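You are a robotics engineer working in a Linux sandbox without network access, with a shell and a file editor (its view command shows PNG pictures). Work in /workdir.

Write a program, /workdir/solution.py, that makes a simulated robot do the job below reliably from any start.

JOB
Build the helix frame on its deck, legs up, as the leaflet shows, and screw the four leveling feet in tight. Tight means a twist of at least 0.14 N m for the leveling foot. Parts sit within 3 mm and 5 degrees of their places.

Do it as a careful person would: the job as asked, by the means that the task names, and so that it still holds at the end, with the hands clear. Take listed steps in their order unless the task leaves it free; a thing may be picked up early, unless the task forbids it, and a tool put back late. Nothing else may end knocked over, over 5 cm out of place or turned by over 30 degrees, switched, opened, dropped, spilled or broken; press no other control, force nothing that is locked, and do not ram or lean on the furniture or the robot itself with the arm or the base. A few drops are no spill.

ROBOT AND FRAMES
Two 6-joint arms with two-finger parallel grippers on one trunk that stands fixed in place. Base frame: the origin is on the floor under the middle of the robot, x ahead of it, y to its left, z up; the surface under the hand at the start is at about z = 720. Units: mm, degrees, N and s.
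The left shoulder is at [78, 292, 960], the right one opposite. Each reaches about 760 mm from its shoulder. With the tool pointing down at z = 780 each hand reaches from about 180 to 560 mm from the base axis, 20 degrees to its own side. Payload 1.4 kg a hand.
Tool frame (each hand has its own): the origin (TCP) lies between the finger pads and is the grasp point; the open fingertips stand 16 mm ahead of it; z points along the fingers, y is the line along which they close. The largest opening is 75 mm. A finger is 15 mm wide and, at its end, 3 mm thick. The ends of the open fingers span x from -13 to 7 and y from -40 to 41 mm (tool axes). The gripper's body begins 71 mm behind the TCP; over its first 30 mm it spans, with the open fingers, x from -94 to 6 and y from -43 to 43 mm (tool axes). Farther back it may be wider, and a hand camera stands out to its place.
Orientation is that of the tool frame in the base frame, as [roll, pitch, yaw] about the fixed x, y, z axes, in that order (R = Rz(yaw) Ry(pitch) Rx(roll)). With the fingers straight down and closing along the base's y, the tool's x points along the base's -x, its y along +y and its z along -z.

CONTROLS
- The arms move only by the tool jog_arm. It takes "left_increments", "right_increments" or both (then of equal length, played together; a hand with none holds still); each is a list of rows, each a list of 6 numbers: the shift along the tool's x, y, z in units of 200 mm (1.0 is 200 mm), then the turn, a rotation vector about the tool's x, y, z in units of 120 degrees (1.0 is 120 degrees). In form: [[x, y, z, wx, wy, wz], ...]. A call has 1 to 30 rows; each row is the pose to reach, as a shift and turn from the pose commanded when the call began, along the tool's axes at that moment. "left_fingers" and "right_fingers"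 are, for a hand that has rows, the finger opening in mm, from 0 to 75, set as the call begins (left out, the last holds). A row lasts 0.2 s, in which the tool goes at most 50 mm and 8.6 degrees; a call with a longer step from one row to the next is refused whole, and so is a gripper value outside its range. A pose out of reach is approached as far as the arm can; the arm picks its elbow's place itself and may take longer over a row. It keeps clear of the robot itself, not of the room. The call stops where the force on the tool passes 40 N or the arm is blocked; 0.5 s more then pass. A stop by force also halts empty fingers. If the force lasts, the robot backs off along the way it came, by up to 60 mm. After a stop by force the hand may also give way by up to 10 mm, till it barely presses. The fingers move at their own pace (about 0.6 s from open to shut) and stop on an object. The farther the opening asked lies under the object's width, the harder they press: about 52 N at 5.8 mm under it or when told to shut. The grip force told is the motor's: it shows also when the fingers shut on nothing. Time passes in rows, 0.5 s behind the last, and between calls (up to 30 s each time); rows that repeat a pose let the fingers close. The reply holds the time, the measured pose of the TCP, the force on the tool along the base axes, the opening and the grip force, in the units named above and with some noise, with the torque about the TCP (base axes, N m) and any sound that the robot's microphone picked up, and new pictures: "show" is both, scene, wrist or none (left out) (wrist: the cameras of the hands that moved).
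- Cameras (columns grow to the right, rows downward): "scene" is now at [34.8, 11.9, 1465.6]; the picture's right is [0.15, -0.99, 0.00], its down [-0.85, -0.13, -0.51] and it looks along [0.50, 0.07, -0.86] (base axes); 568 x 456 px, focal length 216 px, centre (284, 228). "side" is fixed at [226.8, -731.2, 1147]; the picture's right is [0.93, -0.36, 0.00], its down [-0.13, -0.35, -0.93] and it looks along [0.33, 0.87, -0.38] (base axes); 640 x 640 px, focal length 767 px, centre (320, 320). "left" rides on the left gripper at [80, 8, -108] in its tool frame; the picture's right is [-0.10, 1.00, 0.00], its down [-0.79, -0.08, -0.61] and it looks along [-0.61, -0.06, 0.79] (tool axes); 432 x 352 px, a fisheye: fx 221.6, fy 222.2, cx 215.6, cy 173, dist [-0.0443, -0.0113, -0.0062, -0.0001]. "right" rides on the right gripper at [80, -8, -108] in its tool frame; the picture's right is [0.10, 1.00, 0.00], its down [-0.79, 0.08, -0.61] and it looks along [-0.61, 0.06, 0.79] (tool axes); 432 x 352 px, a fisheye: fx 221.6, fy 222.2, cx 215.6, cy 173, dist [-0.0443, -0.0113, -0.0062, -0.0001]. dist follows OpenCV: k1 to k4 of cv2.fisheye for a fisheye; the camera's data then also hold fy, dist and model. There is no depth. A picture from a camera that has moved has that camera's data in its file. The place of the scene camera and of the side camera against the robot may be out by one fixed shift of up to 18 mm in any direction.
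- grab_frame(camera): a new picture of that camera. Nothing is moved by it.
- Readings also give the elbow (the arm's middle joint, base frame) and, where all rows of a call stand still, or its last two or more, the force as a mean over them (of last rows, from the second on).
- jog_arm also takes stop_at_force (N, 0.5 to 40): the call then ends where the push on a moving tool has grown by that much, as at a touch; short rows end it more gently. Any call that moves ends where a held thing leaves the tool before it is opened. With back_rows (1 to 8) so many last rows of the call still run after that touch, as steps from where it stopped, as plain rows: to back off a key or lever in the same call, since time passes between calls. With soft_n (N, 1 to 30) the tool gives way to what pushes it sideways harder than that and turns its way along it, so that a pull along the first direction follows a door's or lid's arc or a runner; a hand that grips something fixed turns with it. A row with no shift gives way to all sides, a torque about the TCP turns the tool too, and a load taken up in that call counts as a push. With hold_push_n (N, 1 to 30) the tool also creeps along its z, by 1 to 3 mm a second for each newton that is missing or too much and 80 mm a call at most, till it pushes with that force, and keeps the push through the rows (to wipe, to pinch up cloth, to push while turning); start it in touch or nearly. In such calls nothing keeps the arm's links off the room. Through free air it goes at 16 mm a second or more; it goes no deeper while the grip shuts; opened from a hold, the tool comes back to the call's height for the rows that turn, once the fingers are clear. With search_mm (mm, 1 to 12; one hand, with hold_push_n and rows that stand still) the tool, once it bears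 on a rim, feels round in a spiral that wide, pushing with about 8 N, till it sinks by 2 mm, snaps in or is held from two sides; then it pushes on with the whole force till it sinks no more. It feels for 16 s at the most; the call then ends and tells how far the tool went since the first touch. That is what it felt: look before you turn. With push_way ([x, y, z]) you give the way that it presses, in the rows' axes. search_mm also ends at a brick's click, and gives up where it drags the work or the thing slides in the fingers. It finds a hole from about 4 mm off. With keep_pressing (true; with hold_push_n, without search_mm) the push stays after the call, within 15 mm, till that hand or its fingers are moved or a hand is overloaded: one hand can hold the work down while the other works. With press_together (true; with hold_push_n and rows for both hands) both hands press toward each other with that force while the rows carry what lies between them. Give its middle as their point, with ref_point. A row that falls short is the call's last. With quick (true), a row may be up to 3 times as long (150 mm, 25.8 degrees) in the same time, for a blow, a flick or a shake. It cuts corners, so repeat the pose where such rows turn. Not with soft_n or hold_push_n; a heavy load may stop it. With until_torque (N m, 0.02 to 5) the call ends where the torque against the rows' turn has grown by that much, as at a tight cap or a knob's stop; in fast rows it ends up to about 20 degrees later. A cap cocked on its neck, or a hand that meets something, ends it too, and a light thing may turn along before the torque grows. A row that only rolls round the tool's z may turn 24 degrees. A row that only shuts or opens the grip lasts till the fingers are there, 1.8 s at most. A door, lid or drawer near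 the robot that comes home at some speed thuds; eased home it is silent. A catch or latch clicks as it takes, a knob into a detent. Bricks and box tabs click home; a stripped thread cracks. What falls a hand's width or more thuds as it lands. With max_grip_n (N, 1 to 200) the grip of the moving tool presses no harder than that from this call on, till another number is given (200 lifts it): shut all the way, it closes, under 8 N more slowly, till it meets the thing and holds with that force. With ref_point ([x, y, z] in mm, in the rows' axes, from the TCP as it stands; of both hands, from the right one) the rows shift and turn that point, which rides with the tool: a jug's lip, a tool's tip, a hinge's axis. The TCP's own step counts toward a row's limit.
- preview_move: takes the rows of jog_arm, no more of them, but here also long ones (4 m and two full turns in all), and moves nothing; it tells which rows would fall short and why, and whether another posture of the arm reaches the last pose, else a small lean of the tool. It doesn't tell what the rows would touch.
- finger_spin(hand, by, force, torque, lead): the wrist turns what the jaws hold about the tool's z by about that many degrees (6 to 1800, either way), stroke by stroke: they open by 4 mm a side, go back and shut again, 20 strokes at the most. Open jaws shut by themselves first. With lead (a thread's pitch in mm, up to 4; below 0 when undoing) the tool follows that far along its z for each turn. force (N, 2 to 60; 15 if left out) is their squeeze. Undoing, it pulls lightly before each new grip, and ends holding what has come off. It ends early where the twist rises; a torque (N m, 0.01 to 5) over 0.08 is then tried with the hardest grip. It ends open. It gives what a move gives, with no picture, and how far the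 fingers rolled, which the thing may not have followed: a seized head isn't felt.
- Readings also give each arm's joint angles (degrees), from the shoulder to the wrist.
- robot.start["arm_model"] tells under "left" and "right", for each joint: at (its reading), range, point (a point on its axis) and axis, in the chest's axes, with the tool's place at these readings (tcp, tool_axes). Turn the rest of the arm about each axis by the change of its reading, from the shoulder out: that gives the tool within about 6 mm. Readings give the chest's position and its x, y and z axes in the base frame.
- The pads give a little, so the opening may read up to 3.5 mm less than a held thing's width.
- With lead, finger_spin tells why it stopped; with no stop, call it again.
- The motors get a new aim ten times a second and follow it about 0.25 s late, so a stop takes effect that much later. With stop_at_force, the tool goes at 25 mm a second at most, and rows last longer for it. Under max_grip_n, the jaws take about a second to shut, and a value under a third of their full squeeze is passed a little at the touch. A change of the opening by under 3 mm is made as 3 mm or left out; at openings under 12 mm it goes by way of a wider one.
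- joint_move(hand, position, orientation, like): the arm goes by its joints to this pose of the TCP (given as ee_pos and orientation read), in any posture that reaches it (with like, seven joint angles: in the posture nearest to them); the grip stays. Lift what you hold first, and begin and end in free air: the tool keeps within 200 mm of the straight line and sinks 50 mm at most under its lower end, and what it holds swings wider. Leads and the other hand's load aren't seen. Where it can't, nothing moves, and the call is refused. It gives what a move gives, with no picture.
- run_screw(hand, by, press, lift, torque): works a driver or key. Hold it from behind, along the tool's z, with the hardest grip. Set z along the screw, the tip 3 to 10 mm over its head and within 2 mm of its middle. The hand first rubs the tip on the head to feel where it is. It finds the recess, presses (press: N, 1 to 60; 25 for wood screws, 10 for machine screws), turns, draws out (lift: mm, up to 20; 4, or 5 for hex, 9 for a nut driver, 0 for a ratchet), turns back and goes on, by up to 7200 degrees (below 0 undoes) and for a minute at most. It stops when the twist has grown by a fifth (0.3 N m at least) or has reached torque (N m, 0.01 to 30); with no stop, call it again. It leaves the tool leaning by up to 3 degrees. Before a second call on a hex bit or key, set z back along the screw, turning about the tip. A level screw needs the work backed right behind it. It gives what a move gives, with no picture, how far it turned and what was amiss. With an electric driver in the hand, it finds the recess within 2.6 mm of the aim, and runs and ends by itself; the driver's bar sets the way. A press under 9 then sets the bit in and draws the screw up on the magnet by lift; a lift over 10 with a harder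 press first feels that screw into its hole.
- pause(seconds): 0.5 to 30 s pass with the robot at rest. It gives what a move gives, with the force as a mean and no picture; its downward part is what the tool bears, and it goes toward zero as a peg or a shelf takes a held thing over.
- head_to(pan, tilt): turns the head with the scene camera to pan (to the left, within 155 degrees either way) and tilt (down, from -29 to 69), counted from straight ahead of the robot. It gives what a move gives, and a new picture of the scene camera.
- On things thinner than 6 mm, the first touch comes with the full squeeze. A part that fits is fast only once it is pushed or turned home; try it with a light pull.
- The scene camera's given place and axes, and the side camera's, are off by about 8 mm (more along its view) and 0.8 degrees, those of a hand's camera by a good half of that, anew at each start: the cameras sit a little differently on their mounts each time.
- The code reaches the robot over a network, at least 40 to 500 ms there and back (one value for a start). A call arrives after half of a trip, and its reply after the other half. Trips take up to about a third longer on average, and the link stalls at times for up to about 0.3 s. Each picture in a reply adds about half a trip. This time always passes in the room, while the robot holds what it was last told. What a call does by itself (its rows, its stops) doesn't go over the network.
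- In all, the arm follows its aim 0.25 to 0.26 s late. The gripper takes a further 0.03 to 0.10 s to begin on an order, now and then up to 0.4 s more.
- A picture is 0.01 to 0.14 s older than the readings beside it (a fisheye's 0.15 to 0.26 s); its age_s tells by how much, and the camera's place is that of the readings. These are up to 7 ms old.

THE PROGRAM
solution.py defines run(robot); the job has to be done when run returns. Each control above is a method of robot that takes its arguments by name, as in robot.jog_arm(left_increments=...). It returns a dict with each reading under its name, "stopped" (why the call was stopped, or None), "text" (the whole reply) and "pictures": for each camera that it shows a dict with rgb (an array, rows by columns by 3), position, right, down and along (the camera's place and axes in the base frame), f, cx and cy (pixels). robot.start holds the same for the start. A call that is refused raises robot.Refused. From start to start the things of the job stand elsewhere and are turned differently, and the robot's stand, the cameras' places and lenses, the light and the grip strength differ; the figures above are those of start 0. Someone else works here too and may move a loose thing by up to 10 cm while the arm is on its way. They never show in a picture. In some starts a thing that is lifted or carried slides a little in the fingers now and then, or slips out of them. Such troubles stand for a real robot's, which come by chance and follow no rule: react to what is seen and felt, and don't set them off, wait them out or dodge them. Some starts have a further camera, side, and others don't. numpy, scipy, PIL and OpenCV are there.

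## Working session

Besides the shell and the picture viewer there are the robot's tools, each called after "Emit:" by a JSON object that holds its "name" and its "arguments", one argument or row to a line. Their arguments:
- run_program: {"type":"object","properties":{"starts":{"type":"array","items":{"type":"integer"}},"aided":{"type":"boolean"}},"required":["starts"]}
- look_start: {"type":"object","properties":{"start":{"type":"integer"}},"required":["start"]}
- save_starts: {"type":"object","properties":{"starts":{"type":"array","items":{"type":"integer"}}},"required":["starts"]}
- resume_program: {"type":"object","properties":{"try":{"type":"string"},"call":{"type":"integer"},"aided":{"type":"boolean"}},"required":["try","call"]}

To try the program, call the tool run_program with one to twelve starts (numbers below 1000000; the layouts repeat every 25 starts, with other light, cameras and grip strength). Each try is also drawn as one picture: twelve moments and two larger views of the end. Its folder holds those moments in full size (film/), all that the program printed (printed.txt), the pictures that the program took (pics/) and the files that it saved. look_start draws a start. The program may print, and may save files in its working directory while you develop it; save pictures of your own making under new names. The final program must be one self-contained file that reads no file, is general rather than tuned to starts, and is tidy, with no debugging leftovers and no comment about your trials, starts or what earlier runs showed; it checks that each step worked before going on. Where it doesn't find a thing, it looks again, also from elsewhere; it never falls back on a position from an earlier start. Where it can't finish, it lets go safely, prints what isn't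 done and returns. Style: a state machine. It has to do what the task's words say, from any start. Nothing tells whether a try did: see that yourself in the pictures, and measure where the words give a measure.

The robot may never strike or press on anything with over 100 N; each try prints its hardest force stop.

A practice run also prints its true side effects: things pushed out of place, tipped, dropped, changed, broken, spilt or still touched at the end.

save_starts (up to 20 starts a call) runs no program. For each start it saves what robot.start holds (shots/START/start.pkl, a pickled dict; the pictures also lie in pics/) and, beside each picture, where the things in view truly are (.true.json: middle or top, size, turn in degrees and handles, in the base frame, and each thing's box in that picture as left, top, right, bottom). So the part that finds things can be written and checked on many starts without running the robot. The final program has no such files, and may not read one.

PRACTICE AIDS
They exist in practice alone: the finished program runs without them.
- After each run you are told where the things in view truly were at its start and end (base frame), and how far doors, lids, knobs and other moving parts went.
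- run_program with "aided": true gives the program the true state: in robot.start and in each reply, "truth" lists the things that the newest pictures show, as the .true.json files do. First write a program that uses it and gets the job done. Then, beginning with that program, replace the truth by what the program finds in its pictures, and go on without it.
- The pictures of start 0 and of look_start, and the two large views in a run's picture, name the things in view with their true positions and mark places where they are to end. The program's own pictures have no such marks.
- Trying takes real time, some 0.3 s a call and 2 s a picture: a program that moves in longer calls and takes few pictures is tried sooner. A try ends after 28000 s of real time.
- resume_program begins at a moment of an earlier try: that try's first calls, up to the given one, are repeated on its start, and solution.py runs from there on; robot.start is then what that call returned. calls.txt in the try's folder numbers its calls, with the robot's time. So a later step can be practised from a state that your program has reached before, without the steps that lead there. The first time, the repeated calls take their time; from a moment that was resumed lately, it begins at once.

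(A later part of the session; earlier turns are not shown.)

View /tmp/a.png

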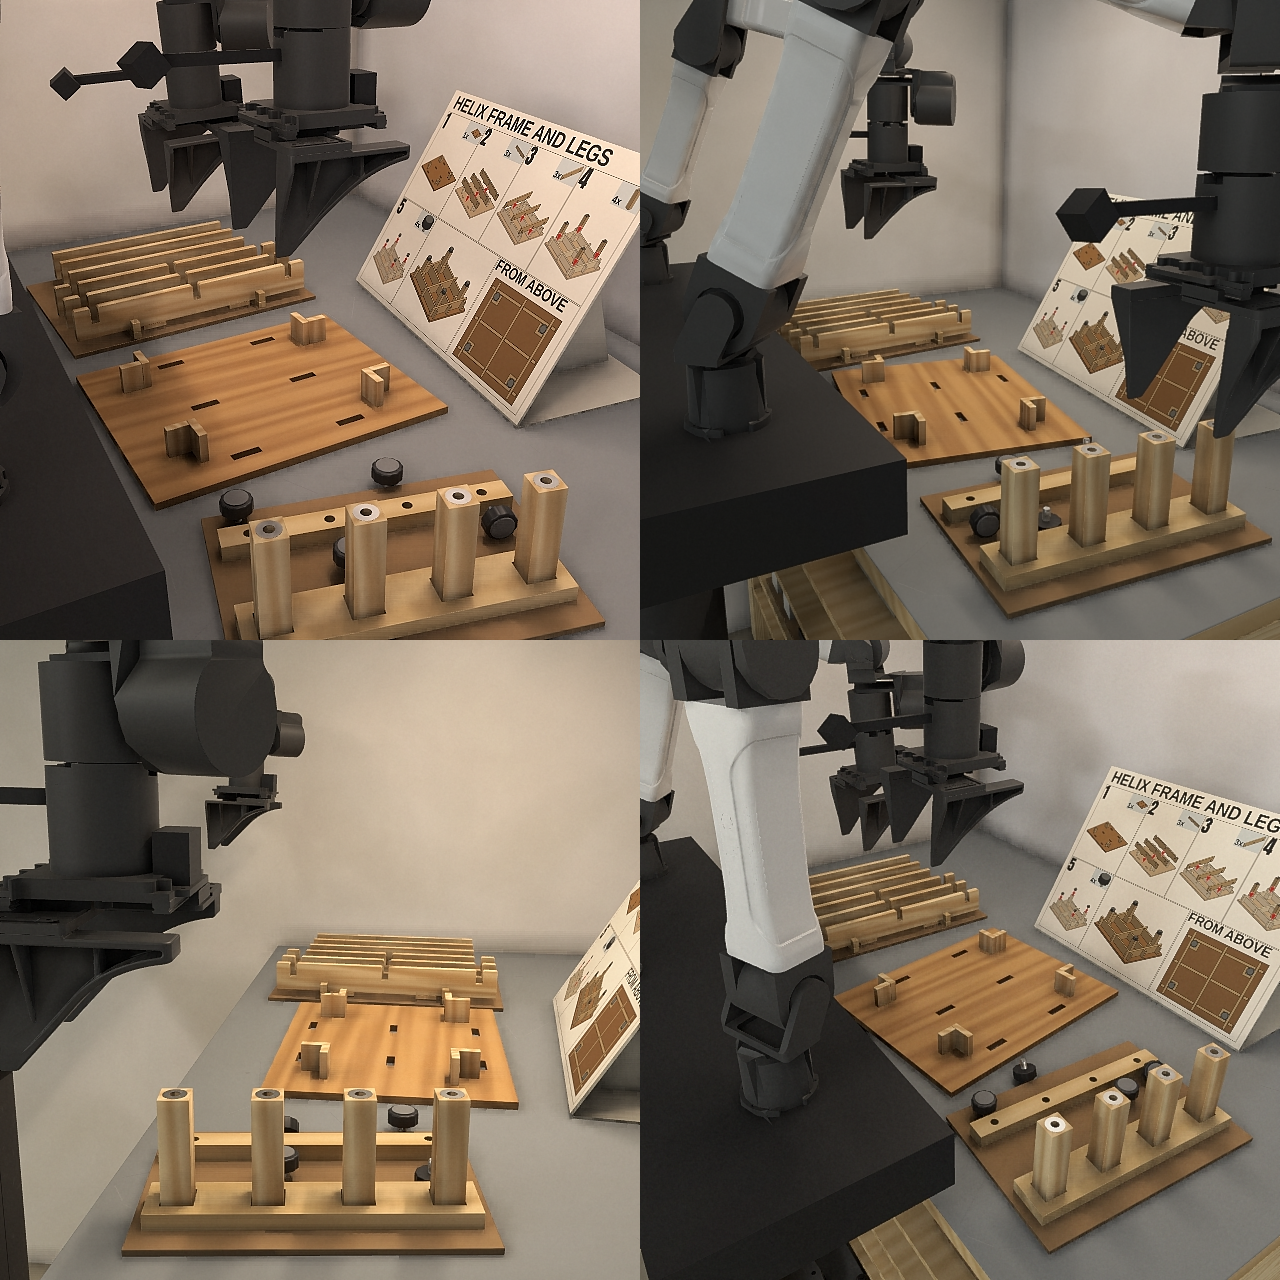

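View /tmp/b.png

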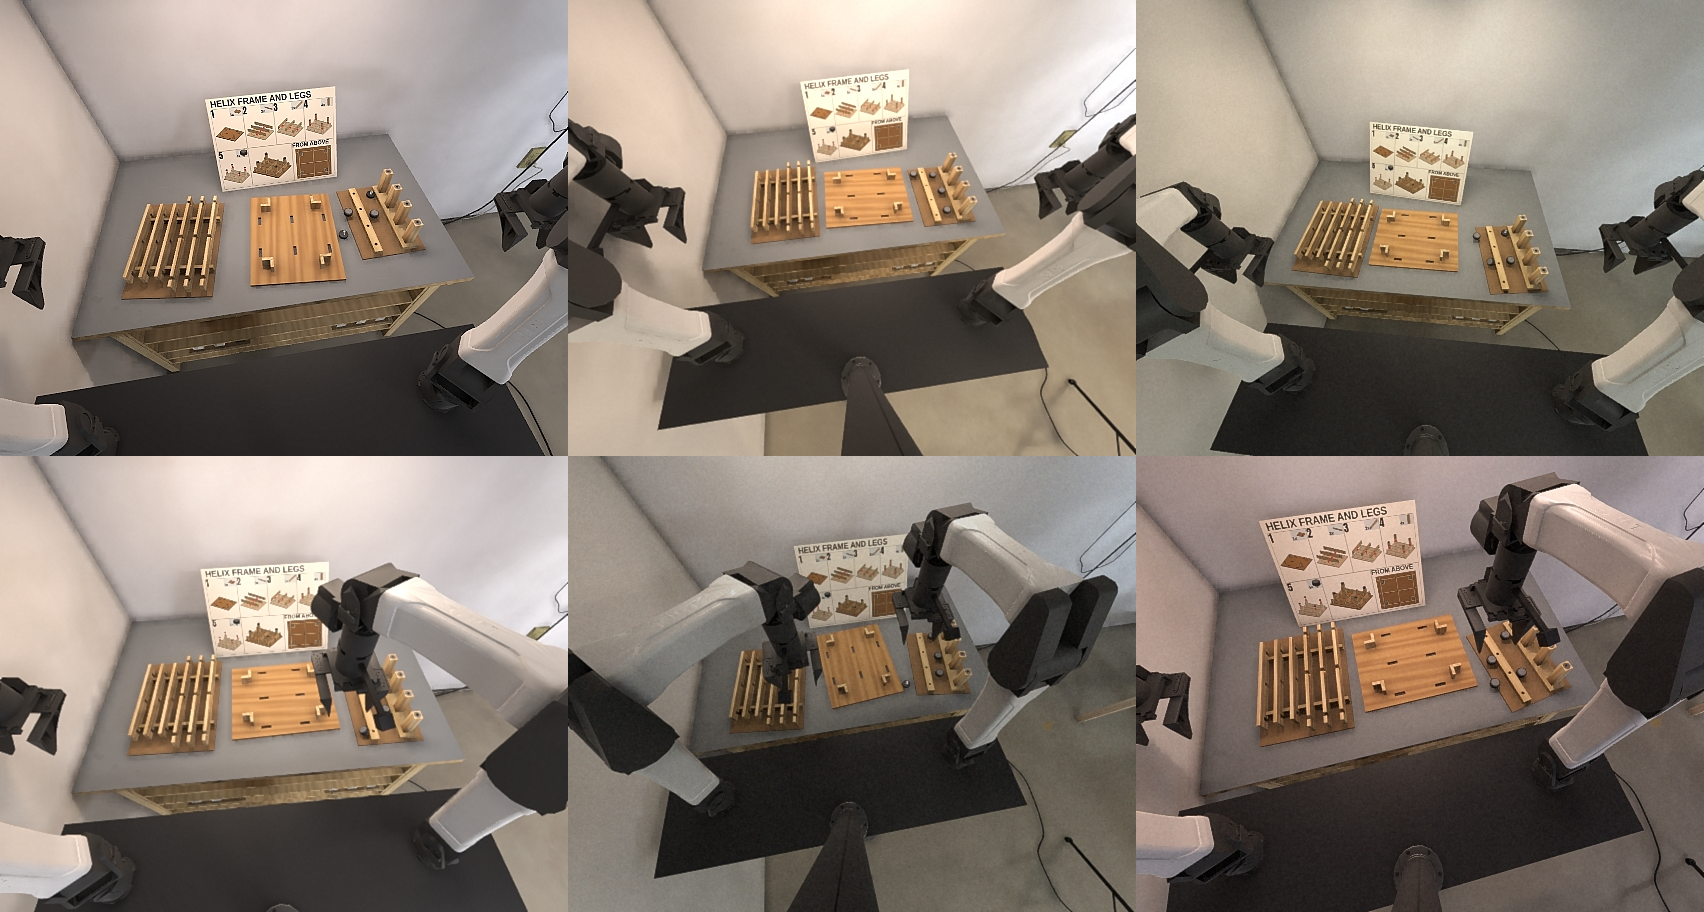

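Emit:
{"name": "save_starts", "arguments": {
  "starts": [12,13,14,15,16,17,18,19,20,21,22,23,24,25,26,50]
}}

```text
shots/12: start.pkl, pics/000_scene.true.json, pics/000_right.true.json, pics/000_left.true.json, pics/000_side.true.json
shots/13: start.pkl, pics/000_scene.true.json, pics/000_right.true.json, pics/000_left.true.json, pics/000_side.true.json
shots/14: start.pkl, pics/000_scene.true.json, pics/000_right.true.json, pics/000_left.true.json, pics/000_side.true.json
shots/15: start.pkl, pics/000_scene.true.json, pics/000_right.true.json, pics/000_left.true.json, pics/000_side.true.json
shots/16: start.pkl, pics/000_scene.true.json, pics/000_right.true.json, pics/000_left.true.json, pics/000_side.true.json
shots/17: start.pkl, pics/000_scene.true.json, pics/000_right.true.json, pics/000_left.true.json, pics/000_side.true.json
shots/18: start.pkl, pics/000_scene.true.json, pics/000_right.true.json, pics/000_left.true.json, pics/000_side.true.json
shots/19: start.pkl, pics/000_scene.true.json, pics/000_right.true.json, pics/000_left.true.json, pics/000_side.true.json
shots/20: start.pkl, pics/000_scene.true.json, pics/000_right.true.json, pics/000_left.true.json, pics/000_side.true.json
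shots/21: start.pkl, pics/000_scene.true.json, pics/000_right.true.json, pics/000_left.true.json, pics/000_side.true.json
shots/22: start.pkl, pics/000_scene.true.json, pics/000_right.true.json, pics/000_left.true.json, pics/000_side.true.json
shots/23: start.pkl, pics/000_scene.true.json, pics/000_right.true.json, pics/000_left.true.json, pics/000_side.true.json
shots/24: start.pkl, pics/000_scene.true.json, pics/000_right.true.json, pics/000_left.true.json, pics/000_side.true.json
shots/25: start.pkl, pics/000_scene.true.json, pics/000_right.true.json, pics/000_left.true.json, pics/000_side.true.json
shots/26: start.pkl, pics/000_scene.true.json, pics/000_right.true.json, pics/000_left.true.json, pics/000_side.true.json
shots/50: start.pkl, pics/000_scene.true.json, pics/000_right.true.json, pics/000_left.true.json, pics/000_side.true.json
```

Emit:
{"name": "look_start", "arguments": {
  "start": 2
}}

```text
clock: 0.0
left_ee_pos: [328.8, 56.9, 939.9]
left_orientation: [-179.0, 0.3, 179.6]
left_contact_force: [0.6, -0.8, -0.1]
left_torque: [-0.01, -0.02, 0.02]
left_opening: 75.1
left_grasp_force: 0.0
left_joint angles: [37.6, 27.3, 0.0, 79.7, 72.2, 89.4, 37.2]
left_elbow: [171.9, 214.1, 1195.0]
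right_ee_pos: [309.5, -246.5, 994.5]
right_orientation: [179.2, 0.9, -179.9]
right_contact_force: [-0.3, -0.5, 1.0]
right_torque: [0.05, 0.02, -0.01]
right_opening: 75.1
right_grasp_force: 0.1
right_joint angles: [10.0, 4.9, 0.0, 96.1, 78.0, 89.4, 9.9]
right_elbow: [102.0, -293.0, 1223.3]
chest position: [-0.0, -0.1, 959.8]
chest axes: [[1.0, -0.0002, 0.0], [0.0002, 1.0, 0.0], [0.0, 0.0, 1.0]]
head pan, tilt: [-8.9, 63.7]
pictures: runs/003_start2/pics/000_scene.png, runs/003_start2/pics/000_right.png, runs/003_start2/pics/000_left.png, runs/003_start2/pics/000_side.png
```

```bash
cd /workdir; python3 -c "
import json,glob,pickle
for s in list(range(0,27))+[50]:
    seen={}
    for f in sorted(glob.glob(f'shots/{s}/pics/*.true.json')):
        for t in json.load(open(f))['things']:
            seen[(t['name'],tuple(t['centre']))]=t
    d=pickle.load(open(f'shots/{s}/start.pkl','rb'))
    o=f'S{s} f={d[\"pictures\"][\"scene\"][\"f\"]} '
    for k in sorted(seen):
        t=seen[k]
        c=[int(x) for x in t['centre']]
        if t['name'] in('frame deck','leg rack'): o+=f'{t[\"name\"][:5]}{c[:2]}@{int(t[\"yaw\"])} '
        if t['name']=='leveling foot': o+=f'F{c}t{t[\"tilt\"]} '
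    lj=[t for t in seen.values() if t['name']=='long joist']
    lj.sort(key=lambda t:t['centre'][1])
    if lj: o+=f'LJ{lj[0][\"centre\"][:2]}@{lj[0][\"yaw\"]}'
    print(o, set(t['name'] for t in seen.values())-{'frame deck','leg rack','leveling foot','long joist','cross joist','frame leg','joist rack'})
"
python3 -c "
import cv2, numpy as np
im=cv2.imread('/workdir/shots/2/pics/000_side.png')
cv2.imwrite('/tmp/a.png',cv2.resize(im[80:440,340:640],None,fx=3.5,fy=3.5,interpolation=cv2.INTER_CUBIC))
"
```

```text
S0 f=216.4 frame[503, 50]@-87 leg r[474, -254]@-92 F[355, -238, 739]t0 F[383, -170, 739]t0 F[518, -258, 739]t0 F[571, -160, 739]t0 LJ[508.0, 272.0]@-5.0 set()
S1 f=286.0 frame[538, -117]@-5 leg r[560, -402]@-89 F[512, -272, 733]t180 F[565, -387, 739]t0 F[585, -306, 739]t0 F[657, -409, 739]t180 LJ[542.0, 136.0]@-7.0 set()
S2 f=223.5 frame[375, -62]@-178 leg r[361, -367]@-103 F[274, -257, 739]t0 F[332, -358, 739]t0 F[419, -271, 733]t0 F[465, -376, 741]t94 LJ[384.0, 153.0]@3.0 set()
S3 f=222.3 frame[549, -114]@-92 leg r[518, -411]@-91 F[428, -403, 739]t0 F[519, -412, 739]t0 F[602, -402, 739]t0 F[616, -323, 739]t0 LJ[562.0, 103.0]@0.0 set()
S4 f=229.1 frame[392, -58]@-100 leg r[378, -386]@-95 F[272, -363, 741]t94 F[324, -391, 739]t180 F[353, -278, 733]t0 F[462, -274, 733]t180 LJ[413.0, 189.0]@5.0 set()
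S5 f=223.6 frame[546, 80]@-90 leg r[489, -274]@-83 F[453, -204, 737]t48 F[462, -271, 739]t0 F[562, -156, 733]t0 F[589, -270, 739]t180 LJ[529.0, 288.0]@-2.0 set()
S6 f=216.9 frame[447, 3]@-91 leg r[418, -299]@-91 F[324, -202, 739]t0 F[331, -297, 739]t0 F[485, -208, 739]t0 F[538, -193, 733]t0 LJ[435.0, 209.0]@1.0 set()
S7 f=267.1 frame[519, -44]@-88 leg r[470, -355]@-90 F[367, -282, 737]t47 F[433, -360, 739]t0 F[495, -332, 739]t0 F[555, -273, 739]t0 LJ[522.0, 185.0]@-1.0 set()
S8 f=232.1 frame[401, -109]@-90 F[293, -344, 743]t0 F[351, -408, 739]t180 F[448, -426, 739]t180 F[484, -315, 733]t0 LJ[381.0, 105.0]@0.0 set()
S9 f=221.0 frame[469, -111]@-175 F[343, -276, 733]t180 F[360, -405, 739]t0 F[434, -424, 739]t0 F[530, -429, 739]t0 LJ[408.0, 118.0]@-6.0 set()
S10 f=239.3 frame[408, -117]@8 F[276, -321, 739]t0 F[358, -293, 735]t164 F[427, -396, 739]t0 F[483, -389, 737]t48 LJ[407.0, 111.0]@-2.0 set()
S11 f=278.5 frame[472, -101]@-89 leg r[393, -409]@-80 F[330, -314, 733]t0 F[341, -397, 739]t0 F[402, -328, 739]t0 F[476, -399, 739]t0 LJ[469.0, 114.0]@-1.0 set()
S12 f=268.7 frame[490, 0]@-90 F[380, -266, 743]t0 F[433, -293, 739]t0 F[468, -198, 733]t0 F[552, -293, 739]t0 LJ[475.0, 238.0]@-10.0 set()
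S13 f=216.0 frame[461, -41]@172 F[403, -379, 739]t180 F[519, -278, 739]t0 F[575, -259, 739]t0 F[580, -357, 739]t0 LJ[453.0, 184.0]@-1.0 set()
S14 f=246.0 frame[499, 12]@-92 F[362, -313, 741]t94 F[375, -223, 739]t0 F[449, -206, 739]t0 F[498, -295, 739]t0 LJ[468.0, 218.0]@0.0 set()
S15 f=243.7 frame[529, -24]@171 F[438, -319, 739]t0 F[498, -215, 739]t0 F[501, -295, 739]t0 F[635, -221, 739]t0 LJ[570.0, 207.0]@8.0 set()
S16 f=238.5 frame[480, -8]@-91 leg r[433, -307]@-95 F[409, -300, 739]t0 F[415, -227, 739]t0 F[471, -297, 741]t94 F[491, -186, 735]t95 LJ[453.0, 215.0]@-5.0 set()
S17 f=236.4 frame[510, -39]@-90 leg r[470, -355]@-90 F[352, -207, 733]t180 F[439, -236, 733]t180 F[456, -363, 739]t0 F[529, -273, 739]t0 LJ[500.0, 172.0]@2.0 set()
S18 f=218.5 frame[390, 50]@-90 F[275, -245, 739]t0 F[363, -265, 739]t0 F[408, -155, 733]t0 F[479, -178, 739]t0 LJ[364.0, 276.0]@-5.0 set()
S19 f=219.0 frame[478, -45]@-92 F[400, -260, 733]t0 F[409, -316, 743]t0 F[470, -341, 737]t48 F[563, -344, 737]t48 LJ[462.0, 162.0]@0.0 set()
S20 f=225.2 frame[576, -106]@-89 F[515, -319, 733]t0 F[544, -423, 739]t0 F[576, -366, 743]t0 F[634, -402, 739]t0 LJ[557.0, 127.0]@-6.0 set()
S21 f=224.9 frame[387, -85]@171 leg r[363, -422]@-89 F[304, -326, 739]t0 F[393, -282, 733]t0 F[404, -427, 739]t180 F[492, -415, 739]t0 LJ[365.0, 114.0]@0.0 set()
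S22 f=293.7 frame[523, -149]@-87 leg r[469, -476]@-91 F[367, -466, 739]t0 F[377, -355, 733]t180 F[454, -351, 733]t180 F[580, -463, 739]t0 LJ[485.0, 81.0]@-2.0 set()
S23 f=278.9 frame[461, 52]@-89 F[325, -176, 739]t0 F[457, -127, 736]t153 F[478, -229, 737]t48 F[550, -180, 737]t48 LJ[458.0, 287.0]@7.0 set()
S24 f=273.9 frame[492, -150]@-90 F[361, -429, 743]t0 F[375, -481, 739]t0 F[498, -467, 739]t0 F[557, -349, 733]t0 LJ[514.0, 91.0]@11.0 set()
S25 f=282.8 frame[503, 50]@-87 leg r[474, -254]@-92 F[355, -238, 739]t0 F[383, -170, 739]t0 F[518, -258, 739]t0 F[571, -160, 739]t0 LJ[508.0, 272.0]@-5.0 set()
S26 f=219.0 frame[538, -117]@-5 F[512, -272, 733]t180 F[565, -387, 739]t0 F[585, -306, 739]t0 F[657, -409, 739]t180 LJ[542.0, 136.0]@-7.0 set()
S50 f=213.2 frame[503, 50]@-87 leg r[474, -254]@-92 F[355, -238, 739]t0 F[383, -170, 739]t0 F[518, -258, 739]t0 F[571, -160, 739]t0 LJ[508.0, 272.0]@-5.0 set()
```

View /tmp/a.png

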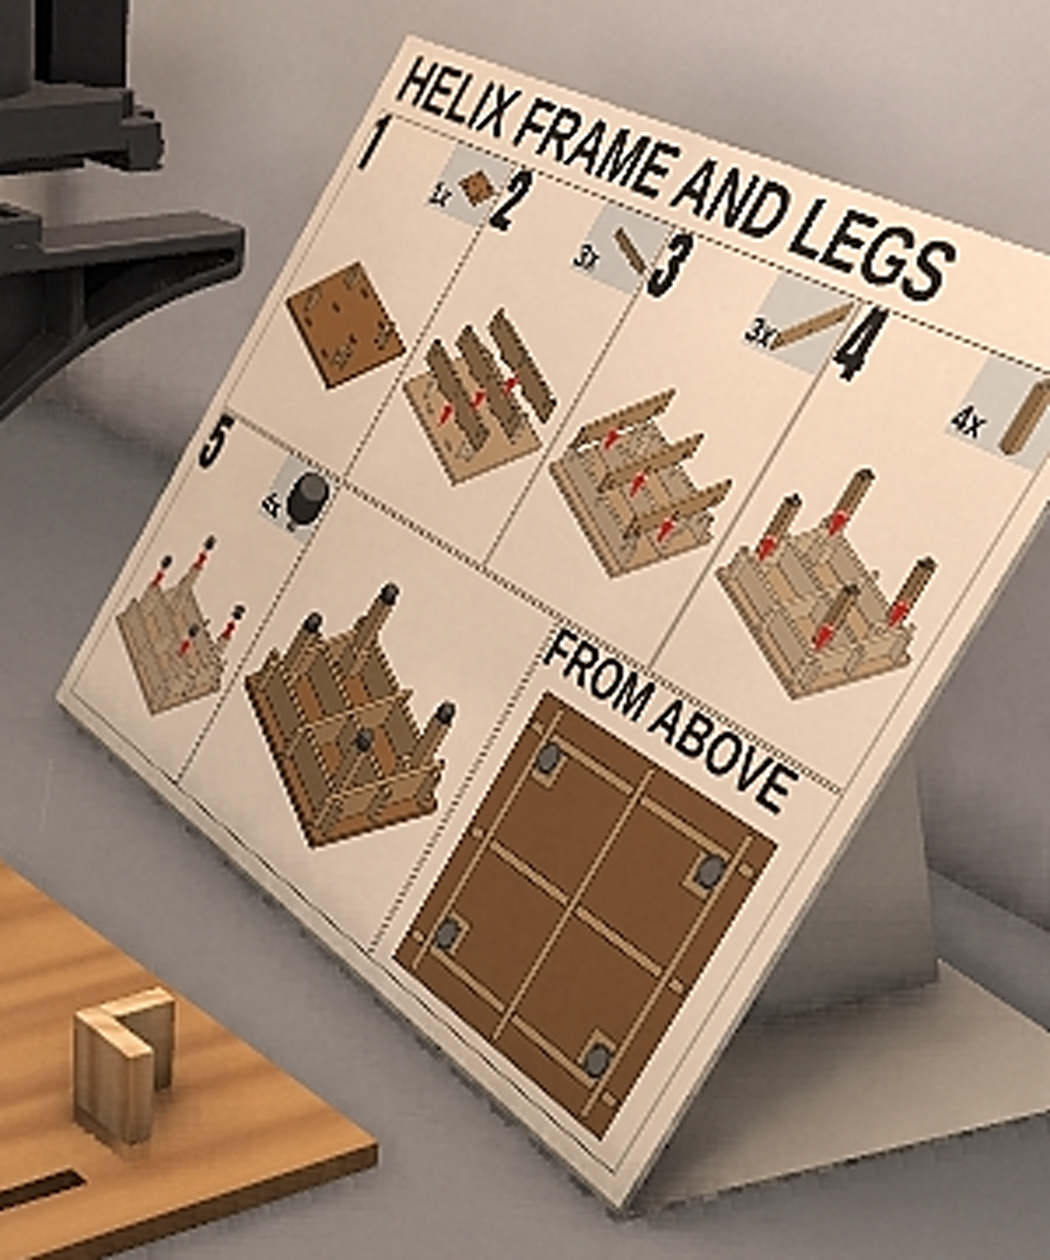

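View /workdir/runs/003_start2/pics/000_side.png

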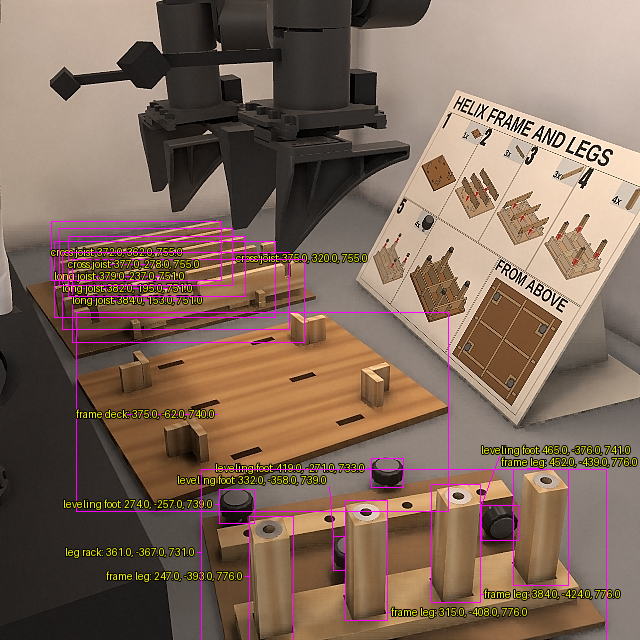

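```bash
mkdir -p /workdir/dev && cd /workdir/dev && cat > kin0.py <<'EOF'
import pickle, numpy as np
from scipy.spatial.transform import Rotation as Rot
np.set_printoptions(precision=2,suppress=True,linewidth=160)
for s in (0,1,5):
  d=pickle.load(open(f'../shots/{s}/start.pkl','rb'))
  for h in ('left','right'):
    m=d['arm_model'][h]
    at=np.array(m['at']);ax=np.array(m['axis']);pt=np.array(m['point'])
    q=np.array([0,0,0,90,0,90,0.])
    T=np.eye(4); P=[];A=[]
    for i in range(7):
        P.append(T[:3,:3]@pt[i]+T[:3,3]);A.append(T[:3,:3]@ax[i])
        if i==2: continue
        R=Rot.from_rotvec(ax[i]/np.linalg.norm(ax[i])*np.radians(q[i]-at[i])).as_matrix()
        M=np.eye(4);M[:3,:3]=R;M[:3,3]=pt[i]-R@pt[i];T=T@M
    print(s,h)
    if s==0:
      for p,a in zip(P,A): print(p,a)
    print('tcp',T[:3,:3]@m['tcp']+T[:3,3],(T[:3,:3]@np.array(m['tool_axes']).T).ravel())
EOF
python3 kin0.py
cat > ../solution.py <<'EOF'
import numpy as np, pickle, time, os
from scipy.spatial.transform import Rotation as Rot
def pose(r,h):
    T=np.eye(4);T[:3,:3]=Rot.from_euler('xyz',r[h+'_orientation'],degrees=True).as_matrix();T[:3,3]=r[h+'_ee_pos'];return T
def mk(p,yaw=0,pitch=0):
    T=np.eye(4);T[:3,:3]=(Rot.from_euler('z',yaw,degrees=True)*Rot.from_euler('y',180-pitch,degrees=True)).as_matrix();T[:3,3]=p;return T
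def run(robot):
    np.set_printoptions(precision=2,suppress=True,linewidth=160)
    print(os.getcwd(), [a for a in dir(robot) if not a.startswith('_')])
    log=[]
    cmd={h:pose(robot.start,h) for h in('left','right')}
    def go(h,T,n=None,hold=1,show='none',**k):
        D=np.linalg.inv(cmd[h])@T
        rv=Rot.from_matrix(D[:3,:3]).as_rotvec(degrees=True);t=D[:3,3]
        n=n or int(max(1,np.ceil(np.linalg.norm(t)/30),np.ceil(np.linalg.norm(rv)/6)))
        rows=[list(np.r_[t/200,rv/120]*min(1,(i+1)/n)) for i in range(n+hold)]
        t0=time.time()
        r=robot.jog_arm(**{h+'_increments':rows},show=show,**k)
        cmd[h]=T.copy()
        M=pose(r,h)
        print(h,'cmd',T[:3,3],'err',M[:3,3]-T[:3,3],Rot.from_matrix(M[:3,:3]@T[:3,:3].T).as_rotvec(degrees=True),'F',r[h+'_contact_force'],r['stopped'],'clk',r['clock'],'rt %.2f'%(time.time()-t0))
        log.append((h,T.copy(),r))
        return r
    r=go('right',mk([330,-330,940]),show='wrist'); print(r['text']); print(r.keys())
    r=go('left',mk([420,100,900]),show='wrist')
    r=go('left',mk([470,120,830]),show='wrist')
    for i in range(8): go('left',mk([470+i+1,120,830]))
    for i in range(10): go('left',mk([478-i-1,120,830]))
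    for i in range(8): go('left',mk([468,120+i+1,830]))
    for i in range(10): go('left',mk([468,128-i-1,830]))
    for i in range(6): go('left',mk([468,118,830+2*i+2]))
    for i in range(6): go('left',mk([468,118,842-2*i-2]))
    for i in range(6): go('left',mk([468,118,830],yaw=0.5*i+.5))
    for i in range(8): go('left',mk([468,118,830],yaw=2.5-0.5*i))
    r=go('left',mk([470,80,810],yaw=-90),show='wrist')
    r=robot.grab_frame(camera='side');log.append(('side',None,r))
    r=go('left',mk([470,80,810],yaw=-90),show='wrist',left_fingers=9,hold=6)
    r=go('left',mk([470,330,860],yaw=0),show='wrist',left_fingers=30)
    r=go('right',mk([450,-220,900]),show='both')
    print(robot.preview_move(left_increments=[[-1,0,0,0,0,0]])['text'])
    pickle.dump(log,open('log.pkl','wb'))
EOF
```

```text
0 left
[ 60.  300.  -40.9] [ 0.  0. -1.]
[ 80.   300.02   0.  ] [0. 1. 0.]
[ 80.   300.02   0.  ] [0. 0. 0.]
[ 80.01 299.98 264.05] [ 0.  1. -0.]
[325.03 299.99 324.03] [ 0.  1. -0.]
[399.06 299.94 363.46] [-0.  0.  1.]
[434.33 300.   323.98] [-1.  0. -0.]
tcp [565.33 300.01 279.96] [ 0.  0.  1.  0.  1. -0. -1.  0.  0.]
0 right
[  60.  -300.   -40.9] [0. 0. 1.]
[  80.   -299.93    0.  ] [-0.  1.  0.]
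[  80.   -299.93    0.  ] [0. 0. 0.]
[  79.97 -300.    263.99] [-0.  1.  0.]
[ 324.93 -299.97  324.04] [-0.  1. -0.]
[ 398.99 -299.97  363.58] [ 0.  0. -1.]
[ 434.24 -299.97  324.08] [1. 0. 0.]
tcp [ 565.28 -299.92  280.14] [ 0. -0.  1. -0.  1.  0. -1. -0.  0.]
1 left
tcp [565.28 300.05 280.03] [ 0. -0.  1. -0.  1.  0. -1. -0.  0.]
1 right
tcp [ 565.34 -300.    280.06] [-0.  0.  1. -0.  1.  0. -1. -0. -0.]
5 left
tcp [565.34 300.03 280.02] [-0. -0.  1.  0.  1.  0. -1.  0. -0.]
5 right
tcp [ 565.26 -300.01  279.91] [-0.  0.  1. -0.  1. -0. -1. -0. -0.]
```

Emit:
{"name": "run_program", "arguments": {
  "starts": [0],
  "aided": true
}}

```text
start 0: the program ran to its end; ended at 78 s after 71 calls; force stops 0; side effects: none; picture: runs/004_start0/film.png
truly, at the start (base frame, mm): frame deck middle [503.0, 50.0, 740.0], turned -87.0 degrees; long joist middle [515.0, 355.0, 751.0], turned -5.0 degrees; cross joist middle [526.0, 481.0, 755.0], turned -5.0 degrees; long joist middle [512.0, 313.0, 751.0], turned -5.0 degrees; cross joist middle [522.0, 439.0, 755.0], turned -5.0 degrees; long joist middle [508.0, 272.0, 751.0], turned -5.0 degrees; cross joist middle [519.0, 397.0, 755.0], turned -5.0 degrees; frame leg middle [367.0, -299.0, 776.0], turned -92.0 degrees; frame leg middle [437.0, -302.0, 776.0], turned -92.0 degrees; frame leg middle [507.0, -305.0, 776.0], turned -92.0 degrees; frame leg middle [577.0, -308.0, 776.0], turned -92.0 degrees; leveling foot middle [383.0, -170.0, 739.0], turned 91.0 degrees; leveling foot middle [355.0, -238.0, 739.0], turned 121.0 degrees; leveling foot middle [571.0, -160.0, 739.0], turned -150.0 degrees; leveling foot middle [518.0, -258.0, 739.0], turned -131.0 degrees; leg rack middle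 [474.0, -254.0, 731.0], turned -92.0 degrees
truly, at the end (base frame, mm): frame deck middle [503.0, 50.0, 740.0], turned -87.0 degrees; long joist middle [515.0, 355.0, 751.0], turned -5.0 degrees; cross joist middle [526.0, 481.0, 755.0], turned -5.0 degrees; long joist middle [512.0, 313.0, 751.0], turned -5.0 degrees; cross joist middle [522.0, 439.0, 755.0], turned -5.0 degrees; long joist middle [508.0, 272.0, 751.0], turned -5.0 degrees; cross joist middle [519.0, 397.0, 755.0], turned -5.0 degrees; frame leg middle [367.0, -299.0, 776.0], turned -92.0 degrees; frame leg middle [437.0, -302.0, 776.0], turned -92.0 degrees; frame leg middle [507.0, -305.0, 776.0], turned -92.0 degrees; frame leg middle [577.0, -308.0, 776.0], turned -92.0 degrees; leveling foot middle [383.0, -170.0, 739.0], turned 91.0 degrees; leveling foot middle [355.0, -238.0, 739.0], turned 121.0 degrees; leveling foot middle [571.0, -160.0, 739.0], turned -150.0 degrees; leveling foot middle [518.0, -258.0, 739.0], turned -131.0 degrees; joist rack middle [517.0, 376.0, 734.0], turned -95.0 degrees
0.84
left cmd [468. 118. 836.] err [-2.1  3.1 -4. ] [ 0.3  1.  -0.1] F [0.2, -0.6, -0.4] None clk 49.1 rt 0.90
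left cmd [468. 118. 834.] err [-2.2  2.8 -2. ] [ 0.3  1.  -0.1] F [0.2, 0.1, 0.2] None clk 50.0 rt 0.80
left cmd [468. 118. 832.] err [-0.4  1.3 -0.7] [ 0.1  0.4 -0.1] F [2.2, -1.1, 0.4] None clk 51.0 rt 0.81
left cmd [468. 118. 830.] err [0.  1.3 0.8] [ 0.1  0.3 -0.1] F [1.1, -0.3, 0.4] None clk 52.0 rt 0.75
left cmd [468. 118. 830.] err [-1.5  1.4 -1.6] [ 0.2  0.5 -0.2] F [1.0, 0.2, 0.7] None clk 53.0 rt 1.28
left cmd [468. 118. 830.] err [-1.3  1.3 -1.5] [ 0.09  0.5  -0.5 ] F [2.2, -0.5, 0.1] None clk 53.9 rt 0.84
left cmd [468. 118. 830.] err [-1.2  1.  -1.5] [ 0.19  0.5  -0.3 ] F [0.9, -0.5, 0.3] None clk 54.9 rt 0.66
left cmd [468. 118. 830.] err [-1.3  0.8 -3. ] [ 0.28  0.51 -0.4 ] F [-2.3, 0.6, -0.2] None clk 55.9 rt 0.74
left cmd [468. 118. 830.] err [-1.2  0.  -2.5] [ 0.18  0.41 -0.5 ] F [4.4, -0.7, -0.3] None clk 56.9 rt 0.93
left cmd [468. 118. 830.] err [-1.1  0.  -2.7] [ 0.18  0.41 -0.3 ] F [0.8, -1.1, -0.2] None clk 57.9 rt 1.01
left cmd [468. 118. 830.] err [-1.2  0.7 -3.7] [0.08 0.4  0.3 ] F [2.1, -0.7, -0.2] None clk 58.9 rt 1.25
left cmd [468. 118. 830.] err [-1.3  0.5 -3.6] [0.18 0.51 0.3 ] F [-2.1, 0.9, -0.8] None clk 59.8 rt 0.70
left cmd [468. 118. 830.] err [ 0.  -0.5 -1.5] [0.09 0.2  0.4 ] F [-0.7, 0.0, -0.5] None clk 60.8 rt 0.68
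left cmd [468. 118. 830.] err [-0.2  0.  -1.6] [0.1 0.2 0.3] F [-1.1, -0.2, -0.9] None clk 61.8 rt 0.72
left cmd [468. 118. 830.] err [-0.2  0.  -1.6] [0.1 0.2 0.4] F [-2.1, 0.2, -0.7] None clk 62.7 rt 0.85
left cmd [468. 118. 830.] err [-0.1  0.5 -1.6] [0.1 0.2 0.4] F [-1.4, 0.7, -1.1] None clk 63.7 rt 0.77
left cmd [468. 118. 830.] err [-0.2  0.6 -1.6] [0.1 0.2 0.4] F [-1.7, 1.2, -0.7] None clk 64.7 rt 1.38
left cmd [468. 118. 830.] err [-0.3  0.9 -1.3] [0.1 0.3 0.5] F [-2.4, 1.0, 0.3] None clk 65.7 rt 0.81
left cmd [470.  80. 810.] err [-1.2  3.  -7.1] [0.6 0.9 0.6] F [1.3, -0.2, -0.3] None clk 69.4 rt 4.93
left cmd [470.  80. 810.] err [-1.9  1.9 -7.1] [0.6 0.9 0.5] F [3.7, -2.0, 0.2] None clk 71.9 rt 2.75
left cmd [470. 330. 860.] err [ -3.5  -1.2 -10.4] [ 0.31  1.1  -0.6 ] F [3.3, -0.2, -0.7] None clk 75.7 rt 3.77
right cmd [ 450. -220.  900.] err [ 1.8 -1.5  2.4] [ 0.3 -0.8  0. ] F [-3.4, -0.5, -0.4] None clk 77.7 rt 2.75
left hand would fall short: row 1 (row 1: joint 4 at its end (1 is at the shoulder); short by 138.0 mm and 0.0 degrees; no clear posture reaches the last pose from here)
```

```bash
cd /workdir/runs/004_start0; ls . pics film | head -70; head -75 printed.txt | cut -c1-220 | sed -n '1,70p'; head -5 calls.txt | cut -c1-300
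```

```text
.:
calls.txt
film
film.png
log.pkl
pics
printed.txt
solution.py

film:
00_0s.png
01_5s.png
02_17s.png
03_23s.png
04_29s.png
05_40s.png
06_46s.png
07_58s.png
08_64s.png
09_69s.png
10_78s.png
11_78s.png

pics:
000_left.json
000_left.png
000_right.json
000_right.png
000_scene.json
000_scene.png
000_side.json
000_side.png
001_right.json
001_right.png
002_left.json
002_left.png
003_left.json
003_left.png
077_left.json
077_left.png
079_side.json
079_side.png
080_left.json
080_left.png
081_left.json
081_left.png
083_right.json
083_right.png
083_scene.json
083_scene.png
/workdir/runs/004_start0 ['Refused', 'start']
right cmd [ 330. -330.  940.] err [-2.5  5.2 -1.9] [ 0.   0.6 -0.2] F [-0.1, 1.2, -1.3] None clk 2.4 rt 3.74
clock: 2.4
left_ee_pos: [359.9, 158.2, 938.2]
left_orientation: [179.8, -0.5, -180.0]
left_contact_force: [0.7, 0.0, 0.1]
left_torque: [0.0, -0.01, -0.04]
left_opening: 75.1
left_grasp_force: 0.1
left_joint angles: [22.4, 23.0, 0.0, 86.4, 71.1, 90.0, 22.4]
left_elbow: [173.9, 253.1, 1202.9]
right_ee_pos: [327.5, -324.8, 938.1]
right_orientation: [-180.0, -0.6, 179.8]
right_contact_force: [-0.1, 1.2, -1.3]
right_torque: [0.05, -0.01, -0.03]
right_opening: 75.1
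right_grasp_force: 0.1
right_joint angles: [-4.5, 10.1, 0.0, 103.2, 67.3, 90.0, -4.3]
right_elbow: [125.8, -304.9, 1220.0]
right joints allow a turn about the tool's z of: [130.0, -120.0]
chest position: [-0.1, -0.0, 960.0]
chest axes: [[1.0, 0.0, 0.0], [0.0, 1.0, 0.0], [0.0, 0.0, 1.0]]
head pan, tilt: [8.4, 59.5]
dict_keys(['stopped', 'text', 'clock', 'left_ee_pos', 'left_orientation', 'left_contact_force', 'left_torque', 'left_opening', 'left_grasp_force', 'left_joint angles', 'left_elbow', 'right_ee_pos', 'right_orientation', '
left cmd [420. 100. 900.] err [0.  3.8 2.9] [-0.3 -0.3 -0.1] F [1.1, -0.5, 0.6] None clk 4.0 rt 2.58
left cmd [470. 120. 830.] err [-5.   1.8  3.8] [0.1 0.4 0.1] F [-4.2, 0.8, -0.1] None clk 5.4 rt 2.35
left cmd [471. 120. 830.] err [-2.8  0.5  3.6] [-0.   0.1  0.1] F [-3.2, 1.5, 0.2] None clk 6.4 rt 1.06
left cmd [472. 120. 830.] err [-2.6  0.1  3.8] [-0.1 -0.1  0.1] F [-2.8, 0.6, 0.4] None clk 7.4 rt 1.03
left cmd [473. 120. 830.] err [-1.3 -0.9  3.7] [-0.2 -0.4  0.1] F [-3.9, 1.3, -0.2] None clk 8.3 rt 0.86
left cmd [474. 120. 830.] err [-0.4 -1.3  3.4] [-0.3 -0.5  0.1] F [-3.0, 0.6, 0.8] None clk 9.3 rt 0.97
left cmd [475. 120. 830.] err [-0.1 -2.   3.1] [-0.3 -0.6  0.1] F [-4.6, 2.2, -0.1] None clk 10.3 rt 0.99
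left cmd [476. 120. 830.] err [ 0.3 -2.5  3.6] [-0.3 -0.7  0.1] F [-3.6, 1.1, 0.0] None clk 11.2 rt 1.13
left cmd [477. 120. 830.] err [ 0.8 -3.   3.4] [-0.3 -0.7  0.1] F [-3.0, 1.1, 0.1] None clk 12.2 rt 1.41
left cmd [478. 120. 830.] err [ 0.2 -3.2  4.2] [-0.3 -0.6  0.1] F [-2.7, 2.0, -0.3] None clk 13.2 rt 0.84
left cmd [477. 120. 830.] err [ 1.2 -2.5  4.2] [-0.3 -0.7  0.1] F [-1.5, 0.4, 0.4] None clk 14.1 rt 0.79
left cmd [476. 120. 830.] err [ 1.9 -2.4  4. ] [-0.3 -0.6  0.1] F [0.2, -0.7, 0.6] None clk 15.1 rt 1.00
left cmd [475. 120. 830.] err [ 2.2 -2.2  3.4] [-0.2 -0.5  0.1] F [0.3, -0.6, 0.0] None clk 16.1 rt 0.96
left cmd [474. 120. 830.] err [ 0.2 -1.6  1.1] [-0.   0.1  0.1] F [1.5, -1.3, 0.2] None clk 17.1 rt 0.91
left cmd [473. 120. 830.] err [-0.7 -0.7 -0.8] [0.1 0.4 0.1] F [1.6, -1.7, 0.3] None clk 18.0 rt 1.43
left cmd [472. 120. 830.] err [-0.8 -0.3 -2.1] [0.2 0.6 0.1] F [2.3, -0.7, 0.0] None clk 19.0 rt 0.87
left cmd [471. 120. 830.] err [-1.2 -0.1 -4.3] [0.3 0.8 0.1] F [2.2, -1.1, 0.4] None clk 20.0 rt 1.00
left cmd [470. 120. 830.] err [-3.2  1.2 -7.9] [ 0.5   1.3  -0.01] F [3.6, -0.3, 0.1] None clk 20.9 rt 1.02
left cmd [469. 120. 830.] err [-2.7  0.7 -7.1] [ 0.4  1.2 -0. ] F [3.5, -0.9, -0.7] None clk 21.9 rt 0.98
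left cmd [468. 120. 830.] err [-2.6  1.5 -6.9] [ 0.4  1.2 -0. ] F [3.2, -1.0, 0.0] None clk 22.9 rt 0.88
left cmd [468. 121. 830.] err [-2.5  0.8 -6.9] [ 0.4  1.2 -0. ] F [3.5, -0.9, 0.1] None clk 23.9 rt 1.42
left cmd [468. 122. 830.] err [-2.6  0.6 -7. ] [0.5  1.3  0.09] F [2.9, -1.2, -0.9] None clk 24.8 rt 0.92
left cmd [468. 123. 830.] err [-2.9 -0.1 -7. ] [0.4 1.2 0.1] F [3.1, -1.1, -0.8] None clk 25.8 rt 0.90
left cmd [468. 124. 830.] err [-2.9 -1.1 -7. ] [0.4 1.2 0.1] F [3.4, -0.6, -0.7] None clk 26.8 rt 0.95
left cmd [468. 125. 830.] err [-2.8 -1.5 -6.9] [0.4 1.2 0.1] F [3.8, -2.3, 0.1] None clk 27.7 rt 0.71
left cmd [468. 126. 830.] err [-2.8 -2.3 -6.9] [0.4 1.2 0.1] F [3.0, -2.0, 0.7] None clk 28.7 rt 0.81
left cmd [468. 127. 830.] err [-2.8 -2.  -7.1] [0.4 1.2 0.1] F [3.0, -1.8, -0.6] None clk 29.7 rt 1.24
left cmd [468. 128. 830.] err [-2.6 -1.8 -7. ] [0.4 1.2 0.2] F [2.7, -1.6, 0.4] None clk 30.6 rt 0.73
left cmd [468. 127. 830.] err [-3.  -0.7 -6.8] [0.4 1.2 0.2] F [3.8, -1.9, 0.3] None clk 31.6 rt 0.76
left cmd [468. 126. 830.] err [-3.1  0.3 -6.8] [0.4 1.2 0.2] F [3.2, -1.4, -0.3] None clk 32.6 rt 0.73
left cmd [468. 125. 830.] err [-3.6  1.2 -6.6] [0.5  1.3  0.09] F [0.8, -0.1, -1.0] None clk 33.5 rt 0.83
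left cmd [468. 124. 830.] err [-3.6  1.7 -6.5] [0.4 1.2 0.1] F [1.7, -0.4, -0.2] None clk 34.5 rt 0.82
left cmd [468. 123. 830.] err [-3.6  1.8 -6.3] [ 0.4  1.2 -0. ] F [0.8, -0.1, 0.0] None clk 35.5 rt 1.27
left cmd [468. 122. 830.] err [-3.9  2.2 -6.5] [ 0.4  1.2 -0.1] F [-0.2, 1.0, 0.2] None clk 36.5 rt 0.76
left cmd [468. 121. 830.] err [-3.5  3.  -6.2] [ 0.4  1.2 -0.1] F [-0.6, 0.5, -0.8] None clk 37.4 rt 0.83
left cmd [468. 120. 830.] err [-3.3  3.5 -5.8] [ 0.4  1.1 -0. ] F [-1.3, 0.6, -1.3] None clk 38.4 rt 0.76
left cmd [468. 119. 830.] err [-2.4  4.  -5. ] [ 0.3  0.9 -0. ] F [-2.0, 0.6, -0.5] None clk 39.4 rt 0.80
left cmd [468. 118. 830.] err [-1.9  3.5 -4.3] [ 0.2  0.7 -0.1] F [-2.1, 0.8, -0.8] None clk 40.3 rt 0.83
left cmd [468. 118. 832.] err [-1.9  3.4 -6.1] [ 0.2  0.7 -0.1] F [-0.9, 1.2, -1.0] None clk 41.3 rt 1.48
left cmd [468. 118. 834.] err [-1.5  3.3 -6.8] [ 0.2  0.7 -0.1] F [-0.7, -0.1, -1.1] None clk 42.3 rt 1.08
left cmd [468. 118. 836.] err [-1.3  2.9 -7.6] [ 0.2  0.7 -0.1] F [-1.0, 1.8, -0.6] None clk 43.2 rt 1.00
left cmd [468. 118. 838.] err [-1.6  3.2 -8.6] [ 0.3  0.8 -0.1] F [-0.8, 1.1, -0.7] None clk 44.2 rt 0.81
left cmd [468. 118. 840.] err [-2.2  3.1 -9.6] [ 0.3  1.  -0. ] F [-1.9, 0.9, -1.1] None clk 45.2 rt 1.11
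left cmd [468. 118. 842.] err [ -2.8   2.9 -10.5] [ 0.4  1.2 -0.1] F [-4.1, 1.7, -0.8] None clk 46.1 rt 1.11
left cmd [468. 118. 840.] err [-2.2  3.2 -8. ] [ 0.3  1.  -0.1] F [0.8, 1.2, -0.3] None clk 47.1 rt 1.33
left cmd [468. 118. 838.] err [-2.1  3.2 -6. ] [ 0.3  1.  -0.1] F [0.6, 0.1, -0.6] None clk 48.1 rt 0.84
1 2.4 s jog_arm
2 4.0 s jog_arm
3 5.4 s jog_arm
4 6.4 s jog_arm
5 7.4 s jog_arm
```

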